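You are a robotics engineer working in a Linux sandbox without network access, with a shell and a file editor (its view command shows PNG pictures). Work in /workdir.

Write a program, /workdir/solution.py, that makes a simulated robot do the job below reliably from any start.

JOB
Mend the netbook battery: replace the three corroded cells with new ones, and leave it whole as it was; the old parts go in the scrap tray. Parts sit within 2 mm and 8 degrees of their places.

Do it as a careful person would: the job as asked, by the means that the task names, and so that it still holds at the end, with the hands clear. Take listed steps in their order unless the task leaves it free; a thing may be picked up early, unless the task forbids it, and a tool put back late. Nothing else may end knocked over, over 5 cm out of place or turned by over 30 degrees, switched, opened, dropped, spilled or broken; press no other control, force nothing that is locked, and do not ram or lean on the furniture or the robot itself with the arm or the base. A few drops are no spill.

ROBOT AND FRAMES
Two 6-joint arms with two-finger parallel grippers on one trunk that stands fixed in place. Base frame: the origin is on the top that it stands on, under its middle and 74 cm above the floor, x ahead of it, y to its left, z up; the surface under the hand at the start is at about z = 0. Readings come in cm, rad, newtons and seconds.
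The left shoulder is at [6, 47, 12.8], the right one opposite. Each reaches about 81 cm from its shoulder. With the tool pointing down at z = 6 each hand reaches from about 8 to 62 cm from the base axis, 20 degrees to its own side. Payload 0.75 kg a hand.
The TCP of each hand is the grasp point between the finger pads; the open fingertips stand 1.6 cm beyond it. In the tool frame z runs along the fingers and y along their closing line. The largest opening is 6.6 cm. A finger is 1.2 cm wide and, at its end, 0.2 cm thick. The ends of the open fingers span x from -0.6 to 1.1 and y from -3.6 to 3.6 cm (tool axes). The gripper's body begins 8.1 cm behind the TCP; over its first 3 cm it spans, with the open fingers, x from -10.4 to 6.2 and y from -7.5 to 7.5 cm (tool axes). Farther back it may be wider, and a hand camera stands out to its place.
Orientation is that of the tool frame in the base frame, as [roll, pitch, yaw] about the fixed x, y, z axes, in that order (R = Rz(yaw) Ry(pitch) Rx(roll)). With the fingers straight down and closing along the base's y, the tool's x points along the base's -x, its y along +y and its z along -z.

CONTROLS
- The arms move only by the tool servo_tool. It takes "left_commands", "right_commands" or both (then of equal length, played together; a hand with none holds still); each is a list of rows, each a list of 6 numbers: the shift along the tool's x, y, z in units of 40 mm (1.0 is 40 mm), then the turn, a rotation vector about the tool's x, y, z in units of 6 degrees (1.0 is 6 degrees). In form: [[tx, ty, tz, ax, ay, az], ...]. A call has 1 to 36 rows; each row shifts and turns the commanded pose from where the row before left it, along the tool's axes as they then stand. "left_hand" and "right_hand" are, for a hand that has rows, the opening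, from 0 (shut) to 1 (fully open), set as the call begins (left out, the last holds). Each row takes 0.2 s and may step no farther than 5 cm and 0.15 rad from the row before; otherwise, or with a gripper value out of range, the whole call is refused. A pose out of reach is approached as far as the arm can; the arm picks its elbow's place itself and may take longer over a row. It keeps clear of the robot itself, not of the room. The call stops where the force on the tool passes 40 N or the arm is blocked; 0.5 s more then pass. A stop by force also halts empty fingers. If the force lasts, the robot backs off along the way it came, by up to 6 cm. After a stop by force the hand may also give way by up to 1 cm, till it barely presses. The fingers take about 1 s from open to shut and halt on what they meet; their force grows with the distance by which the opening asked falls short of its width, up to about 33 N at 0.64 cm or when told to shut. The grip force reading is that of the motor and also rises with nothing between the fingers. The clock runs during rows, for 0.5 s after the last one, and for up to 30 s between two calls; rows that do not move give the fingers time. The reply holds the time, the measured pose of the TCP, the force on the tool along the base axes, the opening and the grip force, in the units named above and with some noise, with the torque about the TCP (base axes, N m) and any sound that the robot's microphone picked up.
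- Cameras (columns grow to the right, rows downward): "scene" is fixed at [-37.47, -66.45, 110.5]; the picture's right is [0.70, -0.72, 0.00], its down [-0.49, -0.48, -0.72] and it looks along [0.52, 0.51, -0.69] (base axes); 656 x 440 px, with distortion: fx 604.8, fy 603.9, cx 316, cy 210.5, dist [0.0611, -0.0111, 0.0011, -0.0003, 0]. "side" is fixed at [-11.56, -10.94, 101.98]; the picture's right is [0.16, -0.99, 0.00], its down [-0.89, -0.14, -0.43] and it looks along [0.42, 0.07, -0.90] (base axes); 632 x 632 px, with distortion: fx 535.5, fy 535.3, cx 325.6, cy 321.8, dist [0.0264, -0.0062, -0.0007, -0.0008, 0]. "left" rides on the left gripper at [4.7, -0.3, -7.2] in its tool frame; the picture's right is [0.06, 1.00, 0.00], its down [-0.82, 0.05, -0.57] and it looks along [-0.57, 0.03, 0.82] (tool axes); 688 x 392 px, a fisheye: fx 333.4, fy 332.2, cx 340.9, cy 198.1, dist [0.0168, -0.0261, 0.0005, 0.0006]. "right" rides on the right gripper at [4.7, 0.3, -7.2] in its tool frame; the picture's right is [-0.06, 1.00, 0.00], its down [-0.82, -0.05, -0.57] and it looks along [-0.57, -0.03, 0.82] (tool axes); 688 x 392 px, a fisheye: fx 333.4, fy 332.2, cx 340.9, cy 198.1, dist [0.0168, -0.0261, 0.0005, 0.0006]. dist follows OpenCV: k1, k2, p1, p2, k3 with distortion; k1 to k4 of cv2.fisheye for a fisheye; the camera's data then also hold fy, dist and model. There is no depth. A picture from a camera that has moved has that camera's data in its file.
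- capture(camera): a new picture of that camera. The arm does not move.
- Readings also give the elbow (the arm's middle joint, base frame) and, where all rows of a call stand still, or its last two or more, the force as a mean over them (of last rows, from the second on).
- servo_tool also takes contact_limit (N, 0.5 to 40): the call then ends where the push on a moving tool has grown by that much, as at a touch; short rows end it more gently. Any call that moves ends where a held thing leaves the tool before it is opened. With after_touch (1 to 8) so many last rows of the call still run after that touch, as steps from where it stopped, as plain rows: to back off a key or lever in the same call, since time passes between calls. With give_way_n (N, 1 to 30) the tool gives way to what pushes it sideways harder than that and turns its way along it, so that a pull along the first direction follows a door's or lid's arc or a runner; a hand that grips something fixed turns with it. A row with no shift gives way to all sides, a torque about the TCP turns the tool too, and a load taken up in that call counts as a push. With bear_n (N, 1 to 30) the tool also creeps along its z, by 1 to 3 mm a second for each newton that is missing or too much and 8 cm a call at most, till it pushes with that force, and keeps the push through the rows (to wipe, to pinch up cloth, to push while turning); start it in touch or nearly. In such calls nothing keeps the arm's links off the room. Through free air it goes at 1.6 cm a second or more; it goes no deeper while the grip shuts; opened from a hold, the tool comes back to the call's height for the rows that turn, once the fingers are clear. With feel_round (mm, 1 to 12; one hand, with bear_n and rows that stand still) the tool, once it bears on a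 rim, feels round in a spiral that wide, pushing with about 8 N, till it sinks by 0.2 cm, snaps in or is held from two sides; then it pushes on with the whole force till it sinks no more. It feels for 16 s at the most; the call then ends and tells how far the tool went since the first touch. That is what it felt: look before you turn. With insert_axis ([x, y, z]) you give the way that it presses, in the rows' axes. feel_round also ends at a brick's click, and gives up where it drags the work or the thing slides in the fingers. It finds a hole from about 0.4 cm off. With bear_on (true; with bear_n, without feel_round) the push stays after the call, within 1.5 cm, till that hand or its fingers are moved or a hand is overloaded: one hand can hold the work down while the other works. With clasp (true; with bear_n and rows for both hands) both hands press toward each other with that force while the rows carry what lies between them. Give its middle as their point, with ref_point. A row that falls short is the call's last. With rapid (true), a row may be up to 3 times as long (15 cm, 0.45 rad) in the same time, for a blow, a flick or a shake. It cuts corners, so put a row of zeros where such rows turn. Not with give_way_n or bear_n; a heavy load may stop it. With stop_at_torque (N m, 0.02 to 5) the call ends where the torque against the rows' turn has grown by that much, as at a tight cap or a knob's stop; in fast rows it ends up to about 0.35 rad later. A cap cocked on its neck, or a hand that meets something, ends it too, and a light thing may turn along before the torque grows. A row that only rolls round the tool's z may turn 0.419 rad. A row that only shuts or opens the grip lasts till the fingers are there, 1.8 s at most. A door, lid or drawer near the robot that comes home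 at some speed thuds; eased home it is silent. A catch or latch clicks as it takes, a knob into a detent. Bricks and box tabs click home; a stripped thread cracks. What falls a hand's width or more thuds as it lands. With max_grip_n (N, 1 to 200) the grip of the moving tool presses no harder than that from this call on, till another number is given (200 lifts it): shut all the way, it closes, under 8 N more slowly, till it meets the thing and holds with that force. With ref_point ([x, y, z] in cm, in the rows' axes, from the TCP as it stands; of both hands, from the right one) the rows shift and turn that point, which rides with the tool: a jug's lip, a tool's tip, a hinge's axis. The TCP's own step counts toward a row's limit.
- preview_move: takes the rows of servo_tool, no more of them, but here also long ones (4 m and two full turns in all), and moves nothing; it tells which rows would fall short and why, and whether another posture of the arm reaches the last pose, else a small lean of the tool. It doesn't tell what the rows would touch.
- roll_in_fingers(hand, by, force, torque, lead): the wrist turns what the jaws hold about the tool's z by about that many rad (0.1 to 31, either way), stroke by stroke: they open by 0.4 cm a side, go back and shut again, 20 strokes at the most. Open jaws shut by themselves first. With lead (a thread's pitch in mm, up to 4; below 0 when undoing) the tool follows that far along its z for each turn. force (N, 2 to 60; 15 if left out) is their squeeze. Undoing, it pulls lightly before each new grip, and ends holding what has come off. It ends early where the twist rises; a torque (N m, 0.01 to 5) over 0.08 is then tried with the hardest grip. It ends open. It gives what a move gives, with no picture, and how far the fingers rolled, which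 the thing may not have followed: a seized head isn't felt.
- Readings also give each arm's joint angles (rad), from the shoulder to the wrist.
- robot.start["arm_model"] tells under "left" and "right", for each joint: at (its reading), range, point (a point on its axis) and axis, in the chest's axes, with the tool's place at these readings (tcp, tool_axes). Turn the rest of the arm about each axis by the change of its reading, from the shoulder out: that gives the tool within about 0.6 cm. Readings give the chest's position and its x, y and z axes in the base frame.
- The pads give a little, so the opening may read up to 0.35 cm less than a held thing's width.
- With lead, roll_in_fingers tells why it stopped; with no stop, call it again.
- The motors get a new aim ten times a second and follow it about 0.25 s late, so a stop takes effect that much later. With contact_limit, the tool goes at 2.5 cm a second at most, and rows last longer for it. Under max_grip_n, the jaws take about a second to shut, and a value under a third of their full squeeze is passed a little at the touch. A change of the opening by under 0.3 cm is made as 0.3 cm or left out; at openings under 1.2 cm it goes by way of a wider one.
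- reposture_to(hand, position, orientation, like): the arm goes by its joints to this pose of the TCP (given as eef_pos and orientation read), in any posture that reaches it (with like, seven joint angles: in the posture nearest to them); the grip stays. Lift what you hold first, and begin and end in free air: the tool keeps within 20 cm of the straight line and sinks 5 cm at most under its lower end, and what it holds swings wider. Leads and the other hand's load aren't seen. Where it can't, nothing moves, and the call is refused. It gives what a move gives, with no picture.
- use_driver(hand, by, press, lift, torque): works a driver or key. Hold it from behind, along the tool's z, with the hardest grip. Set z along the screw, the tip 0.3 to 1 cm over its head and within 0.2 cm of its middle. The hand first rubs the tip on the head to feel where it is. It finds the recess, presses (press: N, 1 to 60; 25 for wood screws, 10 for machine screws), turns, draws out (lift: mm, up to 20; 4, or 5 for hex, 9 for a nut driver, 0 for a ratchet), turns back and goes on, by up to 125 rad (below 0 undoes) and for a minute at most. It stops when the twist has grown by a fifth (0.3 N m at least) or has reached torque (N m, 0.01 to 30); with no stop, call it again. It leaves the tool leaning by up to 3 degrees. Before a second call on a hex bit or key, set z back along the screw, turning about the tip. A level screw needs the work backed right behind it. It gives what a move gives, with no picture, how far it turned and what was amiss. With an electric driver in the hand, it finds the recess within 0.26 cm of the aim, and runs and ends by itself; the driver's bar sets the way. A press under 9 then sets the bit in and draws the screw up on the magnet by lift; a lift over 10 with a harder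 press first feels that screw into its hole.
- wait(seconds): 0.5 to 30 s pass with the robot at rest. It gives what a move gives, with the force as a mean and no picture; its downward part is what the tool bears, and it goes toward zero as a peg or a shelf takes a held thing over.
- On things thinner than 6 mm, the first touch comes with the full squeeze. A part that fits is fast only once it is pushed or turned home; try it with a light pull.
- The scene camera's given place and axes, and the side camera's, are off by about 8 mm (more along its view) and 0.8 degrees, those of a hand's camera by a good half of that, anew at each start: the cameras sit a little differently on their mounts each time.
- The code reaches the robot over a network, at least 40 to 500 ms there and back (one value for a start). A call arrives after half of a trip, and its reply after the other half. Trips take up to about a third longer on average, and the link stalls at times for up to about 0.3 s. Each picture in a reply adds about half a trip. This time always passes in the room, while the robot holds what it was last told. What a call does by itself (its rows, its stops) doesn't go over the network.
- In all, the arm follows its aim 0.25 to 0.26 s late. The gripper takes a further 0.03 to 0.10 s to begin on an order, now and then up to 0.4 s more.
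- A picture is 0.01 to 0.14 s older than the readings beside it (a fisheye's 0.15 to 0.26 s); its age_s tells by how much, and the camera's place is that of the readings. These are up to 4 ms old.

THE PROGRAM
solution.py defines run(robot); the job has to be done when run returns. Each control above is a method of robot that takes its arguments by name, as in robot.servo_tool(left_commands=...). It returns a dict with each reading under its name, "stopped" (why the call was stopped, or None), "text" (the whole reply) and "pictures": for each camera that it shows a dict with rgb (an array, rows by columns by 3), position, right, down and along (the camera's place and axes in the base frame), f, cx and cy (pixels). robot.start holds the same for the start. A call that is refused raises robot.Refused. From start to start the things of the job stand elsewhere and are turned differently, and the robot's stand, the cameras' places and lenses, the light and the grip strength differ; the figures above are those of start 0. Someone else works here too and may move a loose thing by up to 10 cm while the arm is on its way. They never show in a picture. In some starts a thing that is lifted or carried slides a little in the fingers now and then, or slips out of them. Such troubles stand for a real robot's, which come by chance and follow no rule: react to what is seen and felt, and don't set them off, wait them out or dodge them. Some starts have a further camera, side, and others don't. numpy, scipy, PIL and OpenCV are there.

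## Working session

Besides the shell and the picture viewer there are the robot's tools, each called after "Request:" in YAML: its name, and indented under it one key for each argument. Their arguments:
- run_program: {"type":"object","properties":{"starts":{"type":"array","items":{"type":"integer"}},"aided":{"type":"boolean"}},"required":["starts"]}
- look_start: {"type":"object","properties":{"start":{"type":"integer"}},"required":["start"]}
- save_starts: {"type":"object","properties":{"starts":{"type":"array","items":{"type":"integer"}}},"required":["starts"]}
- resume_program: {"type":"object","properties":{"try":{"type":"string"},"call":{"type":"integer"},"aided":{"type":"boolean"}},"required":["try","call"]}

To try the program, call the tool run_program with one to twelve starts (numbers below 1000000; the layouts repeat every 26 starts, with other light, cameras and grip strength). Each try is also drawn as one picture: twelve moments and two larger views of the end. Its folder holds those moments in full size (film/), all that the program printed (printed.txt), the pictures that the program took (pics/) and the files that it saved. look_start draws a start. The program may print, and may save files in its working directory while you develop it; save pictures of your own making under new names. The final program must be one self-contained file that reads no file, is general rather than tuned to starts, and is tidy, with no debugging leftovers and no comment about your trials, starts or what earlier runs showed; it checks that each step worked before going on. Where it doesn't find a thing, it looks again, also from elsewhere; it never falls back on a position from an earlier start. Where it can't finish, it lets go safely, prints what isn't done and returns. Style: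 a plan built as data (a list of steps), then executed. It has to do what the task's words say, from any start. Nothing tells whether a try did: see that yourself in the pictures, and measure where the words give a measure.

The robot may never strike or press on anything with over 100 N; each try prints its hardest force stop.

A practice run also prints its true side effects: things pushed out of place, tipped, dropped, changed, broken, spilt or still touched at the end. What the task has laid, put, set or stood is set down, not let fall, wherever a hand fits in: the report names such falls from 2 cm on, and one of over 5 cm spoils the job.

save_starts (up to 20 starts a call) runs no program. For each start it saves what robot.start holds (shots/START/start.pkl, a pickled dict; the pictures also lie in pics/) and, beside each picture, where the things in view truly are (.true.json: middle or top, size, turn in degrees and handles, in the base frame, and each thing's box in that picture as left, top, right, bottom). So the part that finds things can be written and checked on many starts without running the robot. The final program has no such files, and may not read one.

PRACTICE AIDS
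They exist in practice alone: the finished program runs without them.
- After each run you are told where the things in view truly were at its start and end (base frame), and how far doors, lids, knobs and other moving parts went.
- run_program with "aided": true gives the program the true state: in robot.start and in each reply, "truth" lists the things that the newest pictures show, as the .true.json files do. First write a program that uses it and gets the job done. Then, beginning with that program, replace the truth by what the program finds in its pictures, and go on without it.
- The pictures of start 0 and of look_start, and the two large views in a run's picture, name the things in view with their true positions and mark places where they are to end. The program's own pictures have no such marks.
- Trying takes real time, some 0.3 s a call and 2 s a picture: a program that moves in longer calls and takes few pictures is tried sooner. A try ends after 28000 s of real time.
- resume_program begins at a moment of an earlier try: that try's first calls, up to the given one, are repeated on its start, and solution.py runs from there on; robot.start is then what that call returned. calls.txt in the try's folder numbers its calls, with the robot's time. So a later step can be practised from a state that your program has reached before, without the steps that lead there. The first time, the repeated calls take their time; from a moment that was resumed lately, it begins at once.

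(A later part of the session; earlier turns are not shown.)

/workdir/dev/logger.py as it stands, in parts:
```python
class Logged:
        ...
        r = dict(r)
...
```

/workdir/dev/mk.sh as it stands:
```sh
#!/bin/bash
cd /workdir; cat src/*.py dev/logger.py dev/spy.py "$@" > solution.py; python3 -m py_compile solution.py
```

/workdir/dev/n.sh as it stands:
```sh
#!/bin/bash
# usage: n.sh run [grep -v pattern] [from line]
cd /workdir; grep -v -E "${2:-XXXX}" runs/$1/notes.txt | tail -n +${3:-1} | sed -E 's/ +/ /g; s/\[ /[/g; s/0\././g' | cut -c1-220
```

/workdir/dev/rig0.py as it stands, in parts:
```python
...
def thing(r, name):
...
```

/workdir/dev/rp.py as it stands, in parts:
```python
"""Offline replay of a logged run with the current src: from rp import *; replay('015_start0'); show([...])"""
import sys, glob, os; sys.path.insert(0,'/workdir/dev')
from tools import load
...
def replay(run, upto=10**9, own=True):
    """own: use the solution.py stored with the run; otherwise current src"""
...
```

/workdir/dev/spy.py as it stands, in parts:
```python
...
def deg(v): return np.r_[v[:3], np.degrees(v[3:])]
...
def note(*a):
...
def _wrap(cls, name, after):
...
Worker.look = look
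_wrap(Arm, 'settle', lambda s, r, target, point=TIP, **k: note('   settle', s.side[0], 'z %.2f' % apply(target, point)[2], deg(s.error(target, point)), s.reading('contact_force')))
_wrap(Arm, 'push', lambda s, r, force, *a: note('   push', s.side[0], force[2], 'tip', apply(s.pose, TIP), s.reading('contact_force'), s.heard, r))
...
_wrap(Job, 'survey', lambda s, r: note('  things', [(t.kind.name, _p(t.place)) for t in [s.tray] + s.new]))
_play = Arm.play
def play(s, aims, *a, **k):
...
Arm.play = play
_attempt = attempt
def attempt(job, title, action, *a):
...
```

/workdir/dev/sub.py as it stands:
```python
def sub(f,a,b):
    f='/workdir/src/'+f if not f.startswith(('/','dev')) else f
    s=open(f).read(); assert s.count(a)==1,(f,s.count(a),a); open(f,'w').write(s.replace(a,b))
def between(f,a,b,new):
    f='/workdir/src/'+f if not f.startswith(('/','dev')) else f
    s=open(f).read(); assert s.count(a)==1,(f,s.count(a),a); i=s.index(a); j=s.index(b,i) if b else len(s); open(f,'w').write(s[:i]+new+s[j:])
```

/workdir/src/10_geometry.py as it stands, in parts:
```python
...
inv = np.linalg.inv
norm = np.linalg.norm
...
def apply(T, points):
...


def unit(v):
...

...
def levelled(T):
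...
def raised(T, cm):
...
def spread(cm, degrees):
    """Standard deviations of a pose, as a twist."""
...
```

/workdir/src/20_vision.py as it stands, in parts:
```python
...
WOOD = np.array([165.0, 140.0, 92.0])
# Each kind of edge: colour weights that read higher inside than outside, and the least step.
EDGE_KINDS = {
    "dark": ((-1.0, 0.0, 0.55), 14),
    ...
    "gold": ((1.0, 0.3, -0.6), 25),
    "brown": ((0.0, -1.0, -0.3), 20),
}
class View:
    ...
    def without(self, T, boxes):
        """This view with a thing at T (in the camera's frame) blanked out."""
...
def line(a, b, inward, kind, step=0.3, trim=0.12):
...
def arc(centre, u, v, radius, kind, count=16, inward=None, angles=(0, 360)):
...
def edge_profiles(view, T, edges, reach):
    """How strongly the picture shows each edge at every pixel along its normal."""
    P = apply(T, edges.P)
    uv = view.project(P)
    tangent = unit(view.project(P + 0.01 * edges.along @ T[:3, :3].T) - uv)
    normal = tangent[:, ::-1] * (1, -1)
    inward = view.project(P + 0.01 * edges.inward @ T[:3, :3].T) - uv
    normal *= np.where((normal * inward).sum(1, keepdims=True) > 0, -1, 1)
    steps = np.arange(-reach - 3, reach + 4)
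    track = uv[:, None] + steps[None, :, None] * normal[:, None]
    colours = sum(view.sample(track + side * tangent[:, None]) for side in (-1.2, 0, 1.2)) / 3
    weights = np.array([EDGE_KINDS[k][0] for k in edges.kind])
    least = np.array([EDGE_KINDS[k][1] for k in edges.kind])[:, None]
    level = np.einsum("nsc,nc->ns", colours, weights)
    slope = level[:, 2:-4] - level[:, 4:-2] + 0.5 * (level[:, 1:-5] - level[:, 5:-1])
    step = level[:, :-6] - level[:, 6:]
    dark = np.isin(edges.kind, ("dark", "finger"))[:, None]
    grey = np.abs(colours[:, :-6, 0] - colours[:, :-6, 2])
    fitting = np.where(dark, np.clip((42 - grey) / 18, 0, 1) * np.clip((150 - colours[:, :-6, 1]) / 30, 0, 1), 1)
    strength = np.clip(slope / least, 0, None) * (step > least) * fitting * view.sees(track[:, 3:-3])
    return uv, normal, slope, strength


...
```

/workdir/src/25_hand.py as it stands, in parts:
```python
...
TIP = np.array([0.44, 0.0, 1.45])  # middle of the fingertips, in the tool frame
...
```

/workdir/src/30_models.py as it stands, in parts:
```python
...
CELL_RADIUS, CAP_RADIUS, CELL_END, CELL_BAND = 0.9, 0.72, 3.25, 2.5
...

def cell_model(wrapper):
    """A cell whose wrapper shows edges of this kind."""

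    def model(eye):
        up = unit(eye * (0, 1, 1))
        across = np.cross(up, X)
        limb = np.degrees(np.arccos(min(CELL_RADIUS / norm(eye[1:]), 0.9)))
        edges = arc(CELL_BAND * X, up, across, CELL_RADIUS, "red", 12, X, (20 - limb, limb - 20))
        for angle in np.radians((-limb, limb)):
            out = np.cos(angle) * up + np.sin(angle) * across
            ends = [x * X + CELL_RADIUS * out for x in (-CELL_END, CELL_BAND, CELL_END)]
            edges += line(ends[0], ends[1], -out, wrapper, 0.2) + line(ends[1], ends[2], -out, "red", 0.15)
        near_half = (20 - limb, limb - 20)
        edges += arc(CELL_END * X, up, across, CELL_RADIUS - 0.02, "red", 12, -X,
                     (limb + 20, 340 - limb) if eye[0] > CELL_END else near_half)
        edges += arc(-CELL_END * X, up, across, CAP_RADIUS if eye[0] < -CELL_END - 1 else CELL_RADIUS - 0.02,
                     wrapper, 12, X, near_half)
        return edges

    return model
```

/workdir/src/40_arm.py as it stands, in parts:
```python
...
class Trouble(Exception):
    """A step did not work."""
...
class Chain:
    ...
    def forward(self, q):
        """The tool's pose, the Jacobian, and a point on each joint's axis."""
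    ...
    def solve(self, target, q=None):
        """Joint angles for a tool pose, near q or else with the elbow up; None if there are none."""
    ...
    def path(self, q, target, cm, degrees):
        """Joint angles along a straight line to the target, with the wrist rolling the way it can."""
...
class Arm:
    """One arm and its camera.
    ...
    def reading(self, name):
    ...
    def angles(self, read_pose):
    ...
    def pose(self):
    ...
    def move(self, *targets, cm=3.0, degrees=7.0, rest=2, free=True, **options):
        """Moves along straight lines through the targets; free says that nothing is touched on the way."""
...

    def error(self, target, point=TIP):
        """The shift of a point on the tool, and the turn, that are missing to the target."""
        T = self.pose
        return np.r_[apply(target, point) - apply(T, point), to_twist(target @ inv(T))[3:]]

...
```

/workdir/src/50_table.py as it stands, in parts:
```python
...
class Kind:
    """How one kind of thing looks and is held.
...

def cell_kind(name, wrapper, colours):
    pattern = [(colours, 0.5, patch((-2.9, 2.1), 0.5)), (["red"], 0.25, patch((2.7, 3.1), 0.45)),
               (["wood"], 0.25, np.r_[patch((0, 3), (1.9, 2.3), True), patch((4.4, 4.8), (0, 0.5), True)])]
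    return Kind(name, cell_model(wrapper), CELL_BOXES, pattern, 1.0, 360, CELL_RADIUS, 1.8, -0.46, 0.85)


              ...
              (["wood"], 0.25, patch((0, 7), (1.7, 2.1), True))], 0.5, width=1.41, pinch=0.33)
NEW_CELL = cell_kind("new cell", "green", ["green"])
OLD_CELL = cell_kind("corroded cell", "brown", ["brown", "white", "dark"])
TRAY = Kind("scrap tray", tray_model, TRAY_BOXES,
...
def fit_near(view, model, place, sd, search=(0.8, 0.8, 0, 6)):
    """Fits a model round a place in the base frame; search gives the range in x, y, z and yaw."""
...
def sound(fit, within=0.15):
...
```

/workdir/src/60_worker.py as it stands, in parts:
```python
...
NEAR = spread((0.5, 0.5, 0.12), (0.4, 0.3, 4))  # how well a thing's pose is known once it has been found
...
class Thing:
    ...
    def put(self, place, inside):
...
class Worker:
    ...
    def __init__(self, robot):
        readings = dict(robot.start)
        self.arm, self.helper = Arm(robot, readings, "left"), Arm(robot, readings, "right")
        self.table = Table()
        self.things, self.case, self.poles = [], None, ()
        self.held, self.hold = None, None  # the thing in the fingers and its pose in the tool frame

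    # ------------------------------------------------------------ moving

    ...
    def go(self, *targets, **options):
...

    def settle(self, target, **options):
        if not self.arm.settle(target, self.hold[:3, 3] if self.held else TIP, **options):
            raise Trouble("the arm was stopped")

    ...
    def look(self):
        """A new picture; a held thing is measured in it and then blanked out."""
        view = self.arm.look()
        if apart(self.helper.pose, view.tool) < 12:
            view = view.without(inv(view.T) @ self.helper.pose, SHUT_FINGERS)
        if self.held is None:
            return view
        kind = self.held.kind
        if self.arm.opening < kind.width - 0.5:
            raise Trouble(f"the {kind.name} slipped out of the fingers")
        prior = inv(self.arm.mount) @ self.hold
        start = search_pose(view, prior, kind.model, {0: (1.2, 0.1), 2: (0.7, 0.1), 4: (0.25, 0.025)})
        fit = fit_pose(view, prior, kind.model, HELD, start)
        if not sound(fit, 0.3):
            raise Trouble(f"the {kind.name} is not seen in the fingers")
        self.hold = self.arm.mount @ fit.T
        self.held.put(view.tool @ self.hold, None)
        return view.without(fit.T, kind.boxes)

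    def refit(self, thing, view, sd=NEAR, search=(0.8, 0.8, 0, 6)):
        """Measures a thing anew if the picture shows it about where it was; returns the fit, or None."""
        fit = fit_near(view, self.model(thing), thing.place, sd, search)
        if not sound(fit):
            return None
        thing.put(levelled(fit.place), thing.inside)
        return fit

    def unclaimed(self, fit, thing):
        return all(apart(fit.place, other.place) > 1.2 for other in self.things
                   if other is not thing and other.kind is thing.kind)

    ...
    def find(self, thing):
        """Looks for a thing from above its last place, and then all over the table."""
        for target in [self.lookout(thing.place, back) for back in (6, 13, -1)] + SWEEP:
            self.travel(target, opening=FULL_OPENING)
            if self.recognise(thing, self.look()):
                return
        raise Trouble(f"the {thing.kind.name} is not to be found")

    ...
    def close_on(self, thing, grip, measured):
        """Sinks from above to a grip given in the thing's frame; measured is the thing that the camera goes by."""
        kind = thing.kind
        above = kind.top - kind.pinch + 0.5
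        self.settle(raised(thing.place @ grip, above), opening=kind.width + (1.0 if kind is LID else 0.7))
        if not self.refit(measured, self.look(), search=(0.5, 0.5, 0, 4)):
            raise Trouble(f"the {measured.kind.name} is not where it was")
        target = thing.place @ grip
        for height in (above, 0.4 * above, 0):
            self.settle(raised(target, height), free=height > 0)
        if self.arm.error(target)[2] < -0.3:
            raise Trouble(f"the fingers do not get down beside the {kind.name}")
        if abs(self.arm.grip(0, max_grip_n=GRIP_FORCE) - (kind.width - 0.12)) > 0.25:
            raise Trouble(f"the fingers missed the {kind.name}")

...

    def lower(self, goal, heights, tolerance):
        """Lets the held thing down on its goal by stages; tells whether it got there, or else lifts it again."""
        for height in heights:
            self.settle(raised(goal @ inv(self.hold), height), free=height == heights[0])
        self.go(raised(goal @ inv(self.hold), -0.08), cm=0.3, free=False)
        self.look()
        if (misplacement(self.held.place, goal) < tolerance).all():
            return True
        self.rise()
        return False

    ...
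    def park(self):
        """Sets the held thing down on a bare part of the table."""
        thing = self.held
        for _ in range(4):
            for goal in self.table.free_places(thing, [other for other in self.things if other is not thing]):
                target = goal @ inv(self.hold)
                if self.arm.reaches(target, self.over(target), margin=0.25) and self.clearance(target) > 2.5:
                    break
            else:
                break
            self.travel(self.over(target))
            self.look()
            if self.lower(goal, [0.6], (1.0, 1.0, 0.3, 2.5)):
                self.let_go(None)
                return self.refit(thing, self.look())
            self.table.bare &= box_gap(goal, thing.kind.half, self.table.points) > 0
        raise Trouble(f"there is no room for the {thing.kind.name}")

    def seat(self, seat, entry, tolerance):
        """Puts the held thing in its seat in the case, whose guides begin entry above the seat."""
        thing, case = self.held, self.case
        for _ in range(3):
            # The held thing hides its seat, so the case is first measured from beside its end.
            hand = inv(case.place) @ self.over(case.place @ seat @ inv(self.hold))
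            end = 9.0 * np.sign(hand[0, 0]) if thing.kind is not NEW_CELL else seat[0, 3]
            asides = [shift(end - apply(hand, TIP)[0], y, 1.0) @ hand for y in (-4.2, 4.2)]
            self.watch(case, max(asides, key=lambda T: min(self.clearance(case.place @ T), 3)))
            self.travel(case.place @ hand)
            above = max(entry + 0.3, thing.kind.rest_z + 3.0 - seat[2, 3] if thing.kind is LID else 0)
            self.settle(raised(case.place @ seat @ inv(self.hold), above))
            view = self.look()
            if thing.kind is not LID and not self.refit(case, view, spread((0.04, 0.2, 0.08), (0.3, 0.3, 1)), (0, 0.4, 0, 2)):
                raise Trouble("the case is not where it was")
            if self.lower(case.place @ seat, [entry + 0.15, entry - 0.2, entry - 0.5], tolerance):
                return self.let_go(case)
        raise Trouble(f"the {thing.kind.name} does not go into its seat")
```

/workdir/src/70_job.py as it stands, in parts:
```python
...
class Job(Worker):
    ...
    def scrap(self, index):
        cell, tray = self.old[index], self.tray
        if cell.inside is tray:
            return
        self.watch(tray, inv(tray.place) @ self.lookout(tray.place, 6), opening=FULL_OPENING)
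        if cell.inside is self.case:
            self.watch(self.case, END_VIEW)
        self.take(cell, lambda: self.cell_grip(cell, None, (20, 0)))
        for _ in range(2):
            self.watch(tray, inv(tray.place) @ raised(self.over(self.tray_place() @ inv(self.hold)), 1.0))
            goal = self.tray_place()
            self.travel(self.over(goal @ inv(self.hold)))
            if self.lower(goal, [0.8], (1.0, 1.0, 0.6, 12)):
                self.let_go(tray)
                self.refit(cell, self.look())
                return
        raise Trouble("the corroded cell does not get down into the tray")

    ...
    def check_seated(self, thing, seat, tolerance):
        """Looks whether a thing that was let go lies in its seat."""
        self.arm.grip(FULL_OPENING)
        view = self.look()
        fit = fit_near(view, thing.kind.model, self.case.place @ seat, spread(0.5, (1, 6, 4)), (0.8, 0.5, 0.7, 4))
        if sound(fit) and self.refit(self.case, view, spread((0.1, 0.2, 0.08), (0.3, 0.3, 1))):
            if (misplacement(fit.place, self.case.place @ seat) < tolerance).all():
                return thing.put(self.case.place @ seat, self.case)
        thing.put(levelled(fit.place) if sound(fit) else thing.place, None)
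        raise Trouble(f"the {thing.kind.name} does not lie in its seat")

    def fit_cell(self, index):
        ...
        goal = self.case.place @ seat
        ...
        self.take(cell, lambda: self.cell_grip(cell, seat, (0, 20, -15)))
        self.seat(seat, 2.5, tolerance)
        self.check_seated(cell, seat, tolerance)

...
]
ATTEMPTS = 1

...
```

```bash
cd /workdir; python3 - <<'E'
import sys; sys.path.insert(0,'/workdir/dev')
from sub import *
between('40_arm.py','    def settle(','    def error(','''    def settle(self, target, within=0.15, **options):
        """Moves to a target near by, and once or twice more if it lands off it."""
        for _ in range(3):
            if not self.move(target, cm=1.0, **options):
                return False
            if norm(self.error(target)[:3]) < within:
                break
        return True

    def line_up(self, target, point):
        """Turns the wrist till the shoulder alone can lower a point on the tool on to its place at the target.

        The joints stick and slip, so a small correction is made as a hop away and back."""
        hopped = np.zeros(3, bool)
        for _ in range(10):
            q, aimed = self.q, self.angles(self.aim)
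            T, J, _ = self.body.forward(q)
            J[:3] += np.cross(J[3:].T, T[:3, :3] @ point).T
            step = np.linalg.solve(J[np.ix_([0, 1, 2, 5], [1, 3, 4, 5])], self.error(target, point)[[0, 1, 2, 5]])[1:]
            off = np.abs(step) > (0.002, 0.002, 0.005)
            if not off.any():
                break
            first = q[3:] + step + self.lag[3:, 0] - 0.5 * self.lag[3:, 1]
            aimed[3:] = np.where(off, np.where(hopped, aimed[3:] + 0.7 * step, first), aimed[3:])
            hopped |= off
            away = aimed + 0.02 * np.r_[0, 0, 0, off]
            if not self.play([self.motors.forward(a)[0] for a in (away, away, aimed, aimed)]):
                return False
        return True

    def sink(self, z):
        """Lowers the TCP to this height on the shoulder alone; the other joints stay stuck and keep it in line."""
        q, aimed = self.q, self.angles(self.aim)
        T, J, _ = self.body.forward(q)
        step = (z - T[2, 3]) / J[2, 1]
        change = (q[1] + step + self.lag[1, 0] + np.sign(step) * self.lag[1, 1] - aimed[1]) * np.eye(6)[1]
        return self.play([self.motors.forward(aimed + t * change)[0] for t in (0.25, 0.5, 0.75, 1, 1)])

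''')
sub('60_worker.py','''        if not self.arm.settle(target, self.hold[:3, 3] if self.held else TIP, **options):''','''        if not self.arm.settle(target, **options):''')
sub('60_worker.py','''        for height in (above, 0.4 * above, 0):
            self.settle(raised(target, height), free=height > 0)
''','''        self.settle(raised(target, above - 0.2))
        self.go(target, cm=0.6, free=False)
''')
between('60_worker.py','    def lower(','        self.look()\n        if (mis','''    def lower(self, goal, tolerance):
        """Lets the held thing down on its goal; tells whether it got there, or else lifts it again."""
        self.go(raised(goal @ inv(self.hold), -0.1), cm=0.3, free=False)
''')
sub('60_worker.py','''            if self.lower(goal, [0.6], (1.0, 1.0, 0.3, 2.5)):''','''            self.go(raised(goal @ inv(self.hold), 0.8), cm=1.0)
            if self.lower(goal, (1.0, 1.0, 0.3, 2.5)):''')
sub('60_worker.py','''            if self.lower(case.place @ seat, [entry + 0.15, entry - 0.2, entry - 0.5], tolerance):
''','''            target = raised(case.place @ seat @ inv(self.hold), entry)
            self.settle(raised(target, 0.4))
            if not (self.arm.line_up(raised(target, -0.1), self.hold[:3, 3]) and self.arm.sink(target[2, 3] - 0.4)):
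                raise Trouble("the arm was stopped")
            if self.lower(case.place @ seat, tolerance):
''')
sub('60_worker.py','max(entry + 0.3, thing','max(entry + 0.6, thing')
sub('70_job.py','''            if self.lower(goal, [0.8], (1.0, 1.0, 0.6, 12)):''','''            self.settle(raised(goal @ inv(self.hold), 2.2), within=0.25)
            if self.lower(goal, (1.0, 1.0, 0.6, 12)):''')
sub('70_job.py','self.seat(seat, 2.5, tolerance)','self.seat(seat, 2.5, tolerance)')
between('dev/spy.py','_play = Arm.play','_attempt = attempt','''_lu = {}
def _after_lu(s, r, target, point):
    _lu['t'] = (target, point); note('   lineup', deg(s.error(target, point)))
_wrap(Arm, 'line_up', _after_lu)
_wrap(Arm, 'sink', lambda s, r, z: note('   sink dz %.2f' % (s.pose[2, 3] - z), deg(s.error(*_lu['t'])), s.reading('contact_force')))
''')
sub('dev/spy.py',"lambda s, r, target, point=TIP, **k: note('   settle', s.side[0], 'z %.2f' % apply(target, point)[2], deg(s.error(target, point)), s.reading('contact_force'))","lambda s, r, target, *a, **k: note('   settle', s.side[0], 'z %.2f' % apply(target, TIP)[2], deg(s.error(target))[[0, 1, 2, 5]])")
E
dev/mk.sh
```

```text
(no output)
```

Request:
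run_program:
  starts: [0]
  aided: true

```text
start 0: the program ran to its end; ended at 187 s after 111 calls; force stops 0; side effects: none; picture: runs/018_start0/film.png
truly, at the start (base frame, cm): green cell middle [36.2, 26.8, 0.9], turned 53.0 degrees; green cell middle [17.1, 20.0, 0.9], turned -59.0 degrees; green cell middle [17.7, 31.1, 0.9], turned -153.0 degrees; battery lid middle [25.6, 18.0, 2.2], turned -90.0 degrees; scrap tray top [25.5, -5.8, 0.4], turned -118.0 degrees; cell rest middle [27.6, 41.5, 0.7], turned -90.0 degrees; battery case middle [25.6, 18.0, 1.4], turned -90.0 degrees; battery leaflet middle [56.0, 8.8, 13.3], turned -94.0 degrees
truly, at the end (base frame, cm): protection board middle [17.1, 5.7, 0.5], turned -109.0 degrees; green cell middle [36.2, 26.8, 0.9], turned 53.0 degrees; green cell middle [17.1, 20.0, 0.9], turned -59.0 degrees; green cell middle [17.7, 31.1, 0.9], turned -153.0 degrees; battery lid middle [37.1, 12.2, 1.3], turned -109.0 degrees; corroded cell middle [25.3, 24.6, 1.2], turned -89.0 degrees; corroded cell middle [25.4, 17.7, 1.2], turned -89.0 degrees; corroded cell middle [31.2, 16.4, 0.9], turned -89.0 degrees; scrap tray top [25.5, -5.8, 0.4], turned -118.0 degrees; battery case middle [25.4, 17.7, 1.4], turned -89.0 degrees; scrap tray middle [25.5, -5.8, 1.2], turned -118.0 degrees; battery leaflet middle [56.0, 8.8, 13.3], turned -94.0 degrees; cell rest middle [27.6, 41.5, 0.7], turned -90.0 degrees
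put corroded cell 1 in the scrap tray: the corroded cell is not seen in the
Not done: put corroded cell 1 in the scrap tray; put corroded cell 2 in the
```

```bash
cd /workdir; dev/n.sh 018_start0 XXX 8
```

```text
[37] settle r z 1.34 [-.11 .01 .03 .28]
[39] push r -14.0 tip [26.29 6.39 .9 ] [1.5 5.4 17.1] True
[41] refit battery OK (26.21 18.41 -.00 y-89.0 p.0) sh .96 iv .56 n 161 sd [.02 .02 .04] d [.09 -.03 .01 -. -.02 .1 ]
[43] settle l z 3.85 [-.1 .02 -.06 -.47]
[44] refit battery OK (26.20 18.41 .01 y-89.0 p.0) sh .96 iv .44 n 126 sd [.02 .02 .04] d [-. -.01 .01 -.01 -.02 .01]
[45] settle l z 3.66 [-.1 -. -.07 -.18]
[47] grip (0,) 3.49
[48] push l 3.5 tip [26.51 8.69 1.56] [.8 -.9 1. ] True
[49] push r -3.0 tip [26.29 6.34 .93] [2.1 7.2 2.7] True
[50] push l 3.5 tip [26.51 8.66 1.58] [-4.3 8.5 -3.5] True
[51] push r -3.0 tip [26.3 6.32 .93] [1.8 4.7 26.2] True
[52] push l 3.5 tip [26.51 8.67 1.56] [-3.2 5.5 -2.5] True
[53] push r -3.0 tip [26.3 6.3 .92] [.6 4.7 3.6] True
[54] push l 3.5 tip [26.51 8.64 1.55] [-5.3 9.6 -6.8] True
[55] push l 3.5 tip [26.56 8.58 1.63] [-7.7 11.7 -7.6] heard: pop True
[60] hold lid w 3.48 sh .67 iv .36 n 83 sd [.04 .03 .08] d [. .03 -. -.15 -.49 -.12]
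[62] hold lid w 3.48 sh .96 iv .36 n 97 sd [.03 .03 .08] d [. . . -.03 .01 -.07]
[65] hold lid w 3.48 sh .96 iv .36 n 97 sd [.03 .03 .08] d [. . . -. .03 -.01]
[65] lower True (38.00 13.00 .00 y-108.2 p.0) [.25 .15 .08 .07]
[66] grip (4.15,) 4.18
[68] refit lid OK (37.78 12.80 .02 y-108.1 p.0) sh .96 iv .69 n 207 sd [.01 .02 .04] d [.04 -.09 -.06 .01 -.05 .04]
[68] STEP lift the board out t 127
[70] refit case OK (26.13 18.16 -.02 y-88.6 p.0) sh .99 iv .90 n 170 sd [.03 .01 .05] d [.25 -.08 -.03 -.01 -.05 .38]
[72] refit case OK (26.14 18.09 .03 y-88.6 p.0) sh .91 iv .61 n 105 sd [.09 .01 .05] d [.07 .01 .05 -.01 .01 -.04]
[73] settle l z 3.56 [-.06 .03 .05 -.44]
[74] refit case OK (26.15 18.10 .04 y-88.6 p.0) sh .96 iv .47 n 80 sd [.1 .01 .04] d [-.01 .02 .02 -. -.02 .02]
[75] settle l z 3.37 [.01 .07 .08 .19]
[77] grip (0,) 1.28
[79] hold board w 1.28 sh .94 iv .62 n 127 sd [.01 .01 .03] d [-.04 -.02 .05 -.15 .13 .05]
[81] hold board w 1.28 sh .98 iv .62 n 130 sd [.01 .01 .03] d [-. .01 -.01 -.04 -.17 -.1 ]
[84] hold board w 1.28 sh 1.00 iv .62 n 132 sd [.01 .01 .03] d [-.01 -. . -.03 .43 .1 ]
[84] lower True (18.00 6.00 .00 y-108.2 p.0) [.03 .03 .02 .11]
[85] grip (1.96,) 1.98
[87] refit board OK (17.94 5.99 .01 y-107.9 p.0) sh 1.00 iv .85 n 181 sd [.02 .01 .04] d [.02 -.19 .02 .01 -.02 .2 ]
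[87] STEP put corroded cell 1 in the scrap tray t 153
[89] refit scrap tray OK (26.54 -5.42 -.09 y62.8 p.0) sh 1.00 iv .95 n 121 sd [.01 .01 .04] d [.03 -.01 -.05 .03 -.01 .03]
[91] refit case OK (26.10 18.14 .00 y-88.4 p.0) sh 1.00 iv .90 n 169 sd [.03 .01 .05] d [-.04 -.06 -.04 . -.13 .19]
[93] refit case OK (26.10 18.12 .05 y-88.5 p.0) sh 1.00 iv .62 n 113 sd [.03 .01 .05] d [.03 . .05 -. -.03 -.11]
[96] settle l z 2.63 [.01 -. .06 -.16]
[97] refit case OK (26.11 18.10 .07 y-88.5 p.0) sh 1.00 iv .37 n 67 sd [.02 .01 .04] d [.02 .01 .02 .01 -.04 . ]
[98] settle l z 2.45 [.05 .1 . -.28]
[100] grip (0,) 1.68
[102] hold corroded cell w 1.67 sh .33 iv .76 n 41 sd [.01 .01 .06] d [-.11 -.05 -.11 . -3.65 .41]
[102] TROUBLE the corroded cell is not seen in the fingers ['scrap:1420', 'take:1167', 'look:1617', 'look:1071']
[105] hold corroded cell w 1.67 sh .90 iv .75 n 72 sd [.01 .01 .04] d [-.12 -.01 -.1 -. -3.72 .07]
[108] hold corroded cell w 1.68 sh .67 iv .75 n 62 sd [.01 .01 .04] d [-.01 -.01 -.07 . -.66 -.4 ]
[108] lower True (32.00 17.00 .90 y-88.5 p.0) [.06 .07 .05 .56]
[109] grip (2.35,) 2.38
[111] refit corroded cell OK (31.87 17.06 .79 y-88.3 p.0) sh .60 iv 1.00 n 75 sd [.01 .01 .06] d [.01 -.18 -.06 -. -.03 .34]
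```

```bash
cd /workdir; python3 dev/rp.py 018_start0 102,105,111,60,79,97 1.3 190,0,540,300 3
```

```text
put corroded cell 1 in the scrap tray: the corroded cell is not seen in the
Not done: put corroded cell 1 in the scrap tray; put corroded cell 2 in the
```

View /workdir/view/a.png

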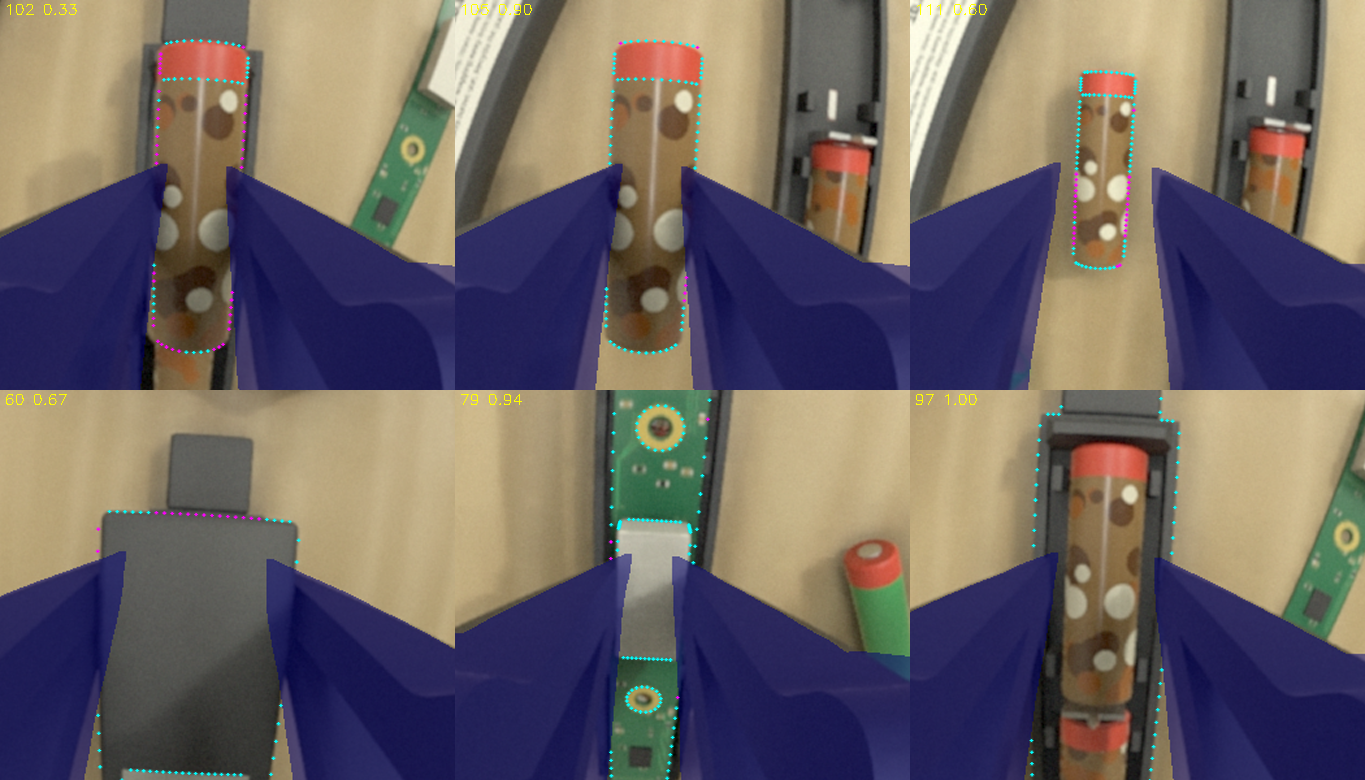

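```bash
cd /workdir; python3 - <<'E'
import sys; sys.path.insert(0,'/workdir/dev')
from sub import *
sub('20_vision.py','''# Each kind of edge: colour weights that read higher inside than outside, and the least step.''','''# Each kind of edge: colour weights that read higher inside than outside, and the least step.
# A spotted thing's edge is any change of colour.''')
sub('20_vision.py','''    "brown": ((0.0, -1.0, -0.3), 20),''','''    "spotted": ((0.0, 0.0, 0.0), 26),''')
sub('20_vision.py','''    level = np.einsum("nsc,nc->ns", colours, weights)
    slope = level[:, 2:-4] - level[:, 4:-2] + 0.5 * (level[:, 1:-5] - level[:, 5:-1])
    step = level[:, :-6] - level[:, 6:]
''','''    slope = colours[:, 2:-4] - colours[:, 4:-2] + 0.5 * (colours[:, 1:-5] - colours[:, 5:-1])
    step = colours[:, :-6] - colours[:, 6:]
    slope, step = (np.where(edges.kind[:, None] == "spotted", norm(change, axis=-1),
                            np.einsum("nsc,nc->ns", change, weights)) for change in (slope, step))
''')
sub('50_table.py','"corroded cell", "brown",','"corroded cell", "spotted",')
between('60_worker.py','''        if not sound(fit, 0.3):
            raise Trouble(f"the {kind.name} is not seen''','    def refit','''        self.hold_seen = sound(fit, 0.3)
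        if self.hold_seen:
            self.hold = self.arm.mount @ fit.T
        self.held.put(view.tool @ self.hold, None)
        return view.without(inv(self.arm.mount) @ self.hold, kind.boxes)

''')
sub('60_worker.py','''        self.held, self.hold = None, None  # the thing in the fingers and its pose in the tool frame
''','''        self.held, self.hold = None, None  # the thing in the fingers and its pose in the tool frame
        self.hold_seen = False
''')
sub('70_job.py','ATTEMPTS = 1','ATTEMPTS = 3')
E
dev/mk.sh; python3 - <<'E'
import sys; sys.path.insert(0,'/workdir/dev')
from rp import *
G=replay('018_start0',102,own=False)
E
tail -1 /tmp/notes.txt
```

```text
log ends
[102]   hold corroded cell w 1.67 sh 0.74 iv 0.76 n 61 sd [0.01 0.01 0.05] d [-0.11 -0.04 -0.01  0.   -5.6   0.76]
```

Request:
run_program:
  starts: [0]
  aided: true

```text
start 0: the program ran to its end; ended at 249 s after 145 calls; force stops 0; side effects: none; picture: runs/019_start0/film.png
truly, at the start (base frame, cm): green cell middle [36.2, 26.8, 0.9], turned 53.0 degrees; green cell middle [17.1, 20.0, 0.9], turned -59.0 degrees; green cell middle [17.7, 31.1, 0.9], turned -153.0 degrees; battery lid middle [25.6, 18.0, 2.2], turned -90.0 degrees; scrap tray top [25.5, -5.8, 0.4], turned -118.0 degrees; cell rest middle [27.6, 41.5, 0.7], turned -90.0 degrees; battery case middle [25.6, 18.0, 1.4], turned -90.0 degrees; battery leaflet middle [56.0, 8.8, 13.3], turned -94.0 degrees
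truly, at the end (base frame, cm): protection board middle [16.0, 5.8, 0.5], turned -109.0 degrees; green cell middle [36.2, 26.8, 0.9], turned 53.0 degrees; green cell middle [17.1, 20.0, 0.9], turned -59.0 degrees; green cell middle [17.7, 31.1, 0.9], turned -153.0 degrees; battery lid middle [37.2, 12.3, 1.3], turned -109.0 degrees; corroded cell middle [25.5, 24.9, 1.2], turned -90.0 degrees; corroded cell middle [25.5, 18.0, 1.2], turned -90.0 degrees; corroded cell middle [21.9, -3.9, 1.3], turned 62.0 degrees; scrap tray top [25.5, -5.8, 0.4], turned -118.0 degrees; battery case middle [25.5, 18.0, 1.4], turned -90.0 degrees; cell rest middle [27.6, 41.5, 0.7], turned -90.0 degrees; scrap tray middle [25.5, -5.8, 1.2], turned -118.0 degrees; battery leaflet middle [56.0, 8.8, 13.3], turned -94.0 degrees
put corroded cell 2 in the scrap tray: the case is not where it was
put corroded cell 2 in the scrap tray: the case is not where it was
put corroded cell 2 in the scrap tray: the case is not where it was
Not done: put corroded cell 2 in the scrap tray; put corroded cell 3 in the
```

```bash
cd /workdir; dev/n.sh 019_start0 "settle|push" | awk '/STEP put corroded cell 1/{f=1} f' | sed -E 's/ sd \[[^]]*\]//' | head -150
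```

```text
[89] STEP put corroded cell 1 in the scrap tray t 156
[91] refit scrap tray OK (26.51 -5.40 -.11 y62.8 p.0) sh 1.00 iv .95 n 121 d [.04 .01 -.07 .02 -.01 . ]
[93] refit case OK (26.20 18.36 -.02 y-89.0 p.0) sh 1.00 iv .85 n 170 d [. -.05 -.06 .02 -.08 .04]
[95] refit case OK (26.20 18.33 .06 y-89.0 p.0) sh 1.00 iv .62 n 112 d [.03 -. .07 -. -.05 -.05]
[98] refit case OK (26.21 18.35 .05 y-89.0 p.0) sh 1.00 iv .38 n 69 d [-.02 .02 -. . -.03 -.02]
[101] grip (0,) 1.68
[103] hold corroded cell w 1.68 sh .72 iv .77 n 58 d [-.11 -.05 -.01 -. -6.26 .86]
[105] hold corroded cell w 1.68 sh .77 iv .77 n 64 d [-.01 .02 -.06 -. 1.83 -.27]
[105] refit scrap tray OK (26.55 -5.34 -.13 y62.7 p.0) sh 1.00 iv .36 n 46 d [.08 -.01 -.03 .02 -.05 -.04]
[109] hold corroded cell w 1.68 sh .47 iv .76 n 51 d [-.01 .02 .02 -. -.29 -.41]
[109] lower True (23.22 -3.62 1.17 y62.7 p.0) [.12 .12 .18 .47]
[110] grip (2.35,) 2.38
[112] refit corroded cell FAIL (23.32 -3.67 1.36 y62.8 p.0) sh .28 iv 1.00 n 31 d [-.15 -.23 -.01 -. -. 4.22]
[112] STEP put corroded cell 2 in the scrap tray t 195
[114] refit scrap tray OK (26.50 -5.42 -.09 y62.8 p.0) sh 1.00 iv .93 n 119 d [-.09 .02 .05 .03 -. .08]
[116] refit case OK (26.18 18.45 -.01 y-89.0 p.0) sh .99 iv .85 n 170 d [-.1 -.04 -.07 .02 -.13 .07]
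[118] refit case OK (26.18 18.41 .05 y-89.0 p.0) sh 1.00 iv .68 n 120 d [.03 -. .07 .01 .02 -.05]
[120] refit case FAIL (26.18 18.41 .05 y-89.0 p.0) sh 1.00 iv .36 n 63 d [-.16 .01 .03 . -. -.01]
[120] TROUBLE the case is not where it was ['scrap:1423', 'take:1167', 'close_on:1141']
[121] grip (3.1,) 3.1
[122] STEP put corroded cell 2 in the scrap tray t 214
[124] refit scrap tray OK (26.53 -5.41 -.08 y62.8 p.0) sh 1.00 iv .92 n 118 d [.02 -.02 .01 .03 -. .02]
[126] refit case OK (26.18 18.45 -.00 y-89.0 p.0) sh .98 iv .85 n 169 d [-.04 .01 -.06 -.01 -.14 .06]
[128] refit case OK (26.19 18.44 .06 y-89.0 p.0) sh .95 iv .67 n 115 d [.01 . .07 .01 .01 -.05]
[132] refit case FAIL (26.19 18.44 .06 y-89.0 p.0) sh .98 iv .36 n 63 d [-.04 -.01 .02 -.01 .01 -.03]
[132] TROUBLE the case is not where it was ['scrap:1423', 'take:1167', 'close_on:1141']
[133] grip (3.1,) 3.1
[134] STEP put corroded cell 2 in the scrap tray t 232
[136] refit scrap tray OK (26.52 -5.40 -.07 y62.8 p.0) sh 1.00 iv .93 n 119 d [. .01 .01 .04 -. -.03]
[138] refit case OK (26.18 18.46 -.02 y-89.0 p.0) sh .99 iv .90 n 168 d [-.03 -. -.08 . -.14 .03]
[140] refit case OK (26.19 18.41 .06 y-89.0 p.0) sh 1.00 iv .67 n 116 d [.05 . .08 .01 .01 -.03]
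[143] refit case FAIL (26.19 18.41 .06 y-89.0 p.0) sh 1.00 iv .36 n 64 d [-.12 -.01 .02 . . -.02]
[143] TROUBLE the case is not where it was ['scrap:1423', 'take:1167', 'close_on:1141']
[144] grip (3.1,) 3.1
```

```bash
cd /workdir; python3 - <<'E'
import sys; sys.path.insert(0,'/workdir/dev')
from sub import *
between('30_models.py','def cell_model','XXXX' and '','''def cell_model(wrapper, band_outline):
    """A cell whose wrapper shows edges of this kind; the outline of its red band is of no use in a red tray."""

    def model(eye):
        up = unit(eye * (0, 1, 1))
        across = np.cross(up, X)
        limb = np.degrees(np.arccos(min(CELL_RADIUS / norm(eye[1:]), 0.9)))
        near_half, far_half = (20 - limb, limb - 20), (limb + 20, 340 - limb)
        edges = arc(CELL_BAND * X, up, across, CELL_RADIUS, "red", 12, X, near_half)
        edges += arc(-CELL_END * X, up, across, CAP_RADIUS if eye[0] < -CELL_END - 1 else CELL_RADIUS - 0.02,
                     wrapper, 12, X, near_half)
        band = arc(CELL_END * X, up, across, CELL_RADIUS - 0.02, "red", 12, -X,
                   far_half if eye[0] > CELL_END else near_half)
        for angle in np.radians((-limb, limb)):
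            out = np.cos(angle) * up + np.sin(angle) * across
            ends = [x * X + CELL_RADIUS * out for x in (-CELL_END, CELL_BAND, CELL_END)]
            edges += line(ends[0], ends[1], -out, wrapper, 0.2)
            band += line(ends[1], ends[2], -out, "red", 0.15)
        return edges + band if band_outline else edges

    return model

''')
sub('50_table.py','def cell_kind(name, wrapper, colours):','def cell_kind(name, model, colours):')
sub('50_table.py','Kind(name, cell_model(wrapper),','Kind(name, model,')
sub('50_table.py','"new cell", "green",','"new cell", cell_model("green", True),')
sub('50_table.py','"corroded cell", "spotted",','"corroded cell", cell_model("spotted", False),')
between('60_worker.py','    def refit(','    def unclaimed','''    def refit(self, thing, view, just_seen=False):
        """Measures a thing anew; tells whether the picture shows it about where it was.

        Of a thing just seen, the sides will do."""
        sd, search = (JUST_SEEN, (0, 0.4, 0, 2)) if just_seen else (NEAR, (0.8, 0.8, 0, 6))
        fit = fit_near(view, self.model(thing), thing.place, sd, search)
        if sound(fit):
            thing.put(levelled(fit.place), thing.inside)
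        return sound(fit)

''')
sub('60_worker.py','''HELD =''','''JUST_SEEN = spread((0.04, 0.2, 0.08), (0.3, 0.3, 1.5))
HELD =''')
sub('60_worker.py','self.look(), search=(0.5, 0.5, 0, 4))','self.look(), just_seen=True)')
sub('60_worker.py','self.refit(case, view, spread((0.04, 0.2, 0.08), (0.3, 0.3, 1)), (0, 0.4, 0, 2))','self.refit(case, view, just_seen=True)')
sub('70_job.py','self.refit(self.case, view, spread((0.1, 0.2, 0.08), (0.3, 0.3, 1)))','self.refit(self.case, view, just_seen=True)')
E
dev/mk.sh
cat > dev/s.sh <<'E'
#!/bin/bash
# usage: s.sh run 'from pattern' ['exclude regex'] [lines]
cd /workdir; dev/n.sh $1 "${3:-settle|push|grip}" | awk -v p="$2" '$0~p{f=1} f' | sed -E 's/ sd \[[^]]*\]//; s/ p-?\.0\)/)/' | head -${4:-150}
E
chmod +x dev/s.sh
```

```text
(no output)
```

Request:
run_program:
  starts: [0]
  aided: true

```text
start 0: the program ran to its end; ended at 245 s after 151 calls; force stops 0; side effects: none; picture: runs/020_start0/film.png
truly, at the start (base frame, cm): green cell middle [36.2, 26.8, 0.9], turned 53.0 degrees; green cell middle [17.1, 20.0, 0.9], turned -59.0 degrees; green cell middle [17.7, 31.1, 0.9], turned -153.0 degrees; battery lid middle [25.6, 18.0, 2.2], turned -90.0 degrees; scrap tray top [25.5, -5.8, 0.4], turned -118.0 degrees; cell rest middle [27.6, 41.5, 0.7], turned -90.0 degrees; battery case middle [25.6, 18.0, 1.4], turned -90.0 degrees; battery leaflet middle [56.0, 8.8, 13.3], turned -94.0 degrees
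truly, at the end (base frame, cm): protection board middle [16.3, 5.9, 0.5], turned -110.0 degrees; green cell middle [36.2, 26.8, 0.9], turned 53.0 degrees; green cell middle [17.1, 20.0, 0.9], turned -59.0 degrees; green cell middle [17.7, 31.1, 0.9], turned -153.0 degrees; battery lid middle [37.3, 12.2, 1.3], turned -109.0 degrees; corroded cell middle [25.6, 24.5, 1.1], turned -90.0 degrees; corroded cell middle [25.7, 17.6, 1.1], turned -90.0 degrees; corroded cell middle [12.0, -8.4, 0.9], turned -118.0 degrees; scrap tray top [25.5, -5.8, 0.4], turned -118.0 degrees; scrap tray middle [25.5, -5.8, 1.2], turned -118.0 degrees; battery case middle [25.6, 17.6, 1.4], turned -90.0 degrees; battery leaflet middle [56.0, 8.8, 13.3], turned -94.0 degrees
put corroded cell 1 in the scrap tray: the fingers do not get down beside t
put corroded cell 1 in the scrap tray: the scrap tray is not where it was
put corroded cell 1 in the scrap tray: the corroded cell is not to be found
Not done: put corroded cell 1 in the scrap tray; put corroded cell 2 in the
```

```bash
cd /workdir; dev/s.sh 020_start0 "STEP put corroded cell 3"
```

```text
(no output)
```

```bash
cd /workdir; dev/s.sh 020_start0 "STEP put corroded cell 1" "push"
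```

```text
[91] STEP put corroded cell 1 in the scrap tray t 157
[93] refit scrap tray OK (26.54 -5.44 -.10 y62.9) sh 1.00 iv .91 n 117 d [.02 .01 -.06 .02 . .03]
[95] refit case OK (26.22 18.18 -.01 y-88.6) sh .98 iv 1.00 n 197 d [-. .01 -.05 . -.09 .09]
[97] refit case OK (26.23 18.18 .06 y-88.6) sh 1.00 iv .63 n 113 d [. .02 .07 . -.06 -.02]
[98] settle l z 2.64 [-.06 -.02 -.04 -.23]
[99] refit case OK (26.24 18.18 .07 y-88.6) sh .98 iv .38 n 68 d [. . . . -.02 -.03]
[100] settle l z 2.45 [-.04 .05 -.04 -.25]
[101] TROUBLE the fingers do not get down beside the corroded cell ['scrap:1428', 'take:1172', 'close_on:1151']
[102] grip (3.1,) 3.0
[103] STEP put corroded cell 1 in the scrap tray t 175
[105] refit scrap tray OK (26.52 -5.44 -.11 y62.9) sh 1.00 iv .92 n 118 d [-. .01 -.01 .03 -.02 .03]
[107] refit case OK (26.21 18.11 -.01 y-88.7) sh 1.00 iv .85 n 171 d [.07 -.03 -.08 .02 -.1 -.12]
[109] refit case OK (26.21 18.09 .06 y-88.8) sh 1.00 iv .62 n 111 d [.02 . .07 .01 -.04 -.07]
[111] settle l z 2.64 [-.02 -.06 .08 -.27]
[112] refit case OK (26.22 18.08 .07 y-88.8) sh 1.00 iv .37 n 67 d [. .01 . . -.05 -.01]
[113] settle l z 2.45 [-.01 -.09 .04 -.27]
[115] grip (0,) 1.69
[117] hold corroded cell w 1.69 sh .71 iv .68 n 41 d [-. -.04 .11 -. -7.77 .98]
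[119] hold corroded cell w 1.69 sh .75 iv .68 n 45 d [-.02 . -.07 . 1.26 -.56]
[119] refit scrap tray FAIL (26.52 -5.44 -.11 y62.9) sh 1.00 iv .31 n 40 d [-. .01 -.06 .04 -.05 -.04]
[119] TROUBLE the scrap tray is not where it was ['scrap:1430', 'watch:1132']
[121] hold corroded cell w 1.69 sh .88 iv .68 n 51 d [-.03 .02 -.14 . 3.17 -.31]
[124] hold corroded cell w 1.68 sh .44 iv .68 n 29 d [-.01 . -.14 -. 3.56 -.21]
[124] lower True (13.00 -8.00 .90 y-117.8) [.11 .15 .04 .15]
[125] grip (2.35,) 2.38
[127] refit corroded cell FAIL (13.21 -8.14 .94 y-117.2) sh .52 iv 1.00 n 43 d [.06 -.12 -.06 . . .13]
[127] STEP put corroded cell 1 in the scrap tray t 210
[129] refit scrap tray OK (26.55 -5.45 -.09 y62.9) sh 1.00 iv .95 n 122 d [-. -.03 .01 .02 .01 -.03]
[131] refit corroded cell FAIL (13.21 -8.14 .94 y-117.2) sh .52 iv 1.00 n 43 d [.06 -.1 -.05 -. . -.56]
[133] recognise corroded cell False (13.21 -8.14 .94 y-117.2)
[135] recognise corroded cell False (13.21 -8.14 .94 y-117.2)
[137] recognise corroded cell False (13.21 -8.14 .94 y-117.2)
[139] recognise corroded cell False (13.21 -8.14 .94 y-117.2)
[141] recognise corroded cell False (13.21 -8.14 .94 y-117.2)
[143] recognise corroded cell False (13.21 -8.14 .94 y-117.2)
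[145] recognise corroded cell False (13.21 -8.14 .94 y-117.2)
[147] recognise corroded cell False (13.21 -8.14 .94 y-117.2)
[149] recognise corroded cell False (13.21 -8.14 .94 y-117.2)
[151] recognise corroded cell False (13.21 -8.14 .94 y-117.2)
[151] TROUBLE the corroded cell is not to be found ['scrap:1428', 'take:1169', 'watch:1133', 'find:1123']
```

```bash
cd /workdir; python3 dev/rp.py 020_start0 124,127,131,133 1.5 230,0,480,300 4 >/dev/null
```

```text
(no output)
```

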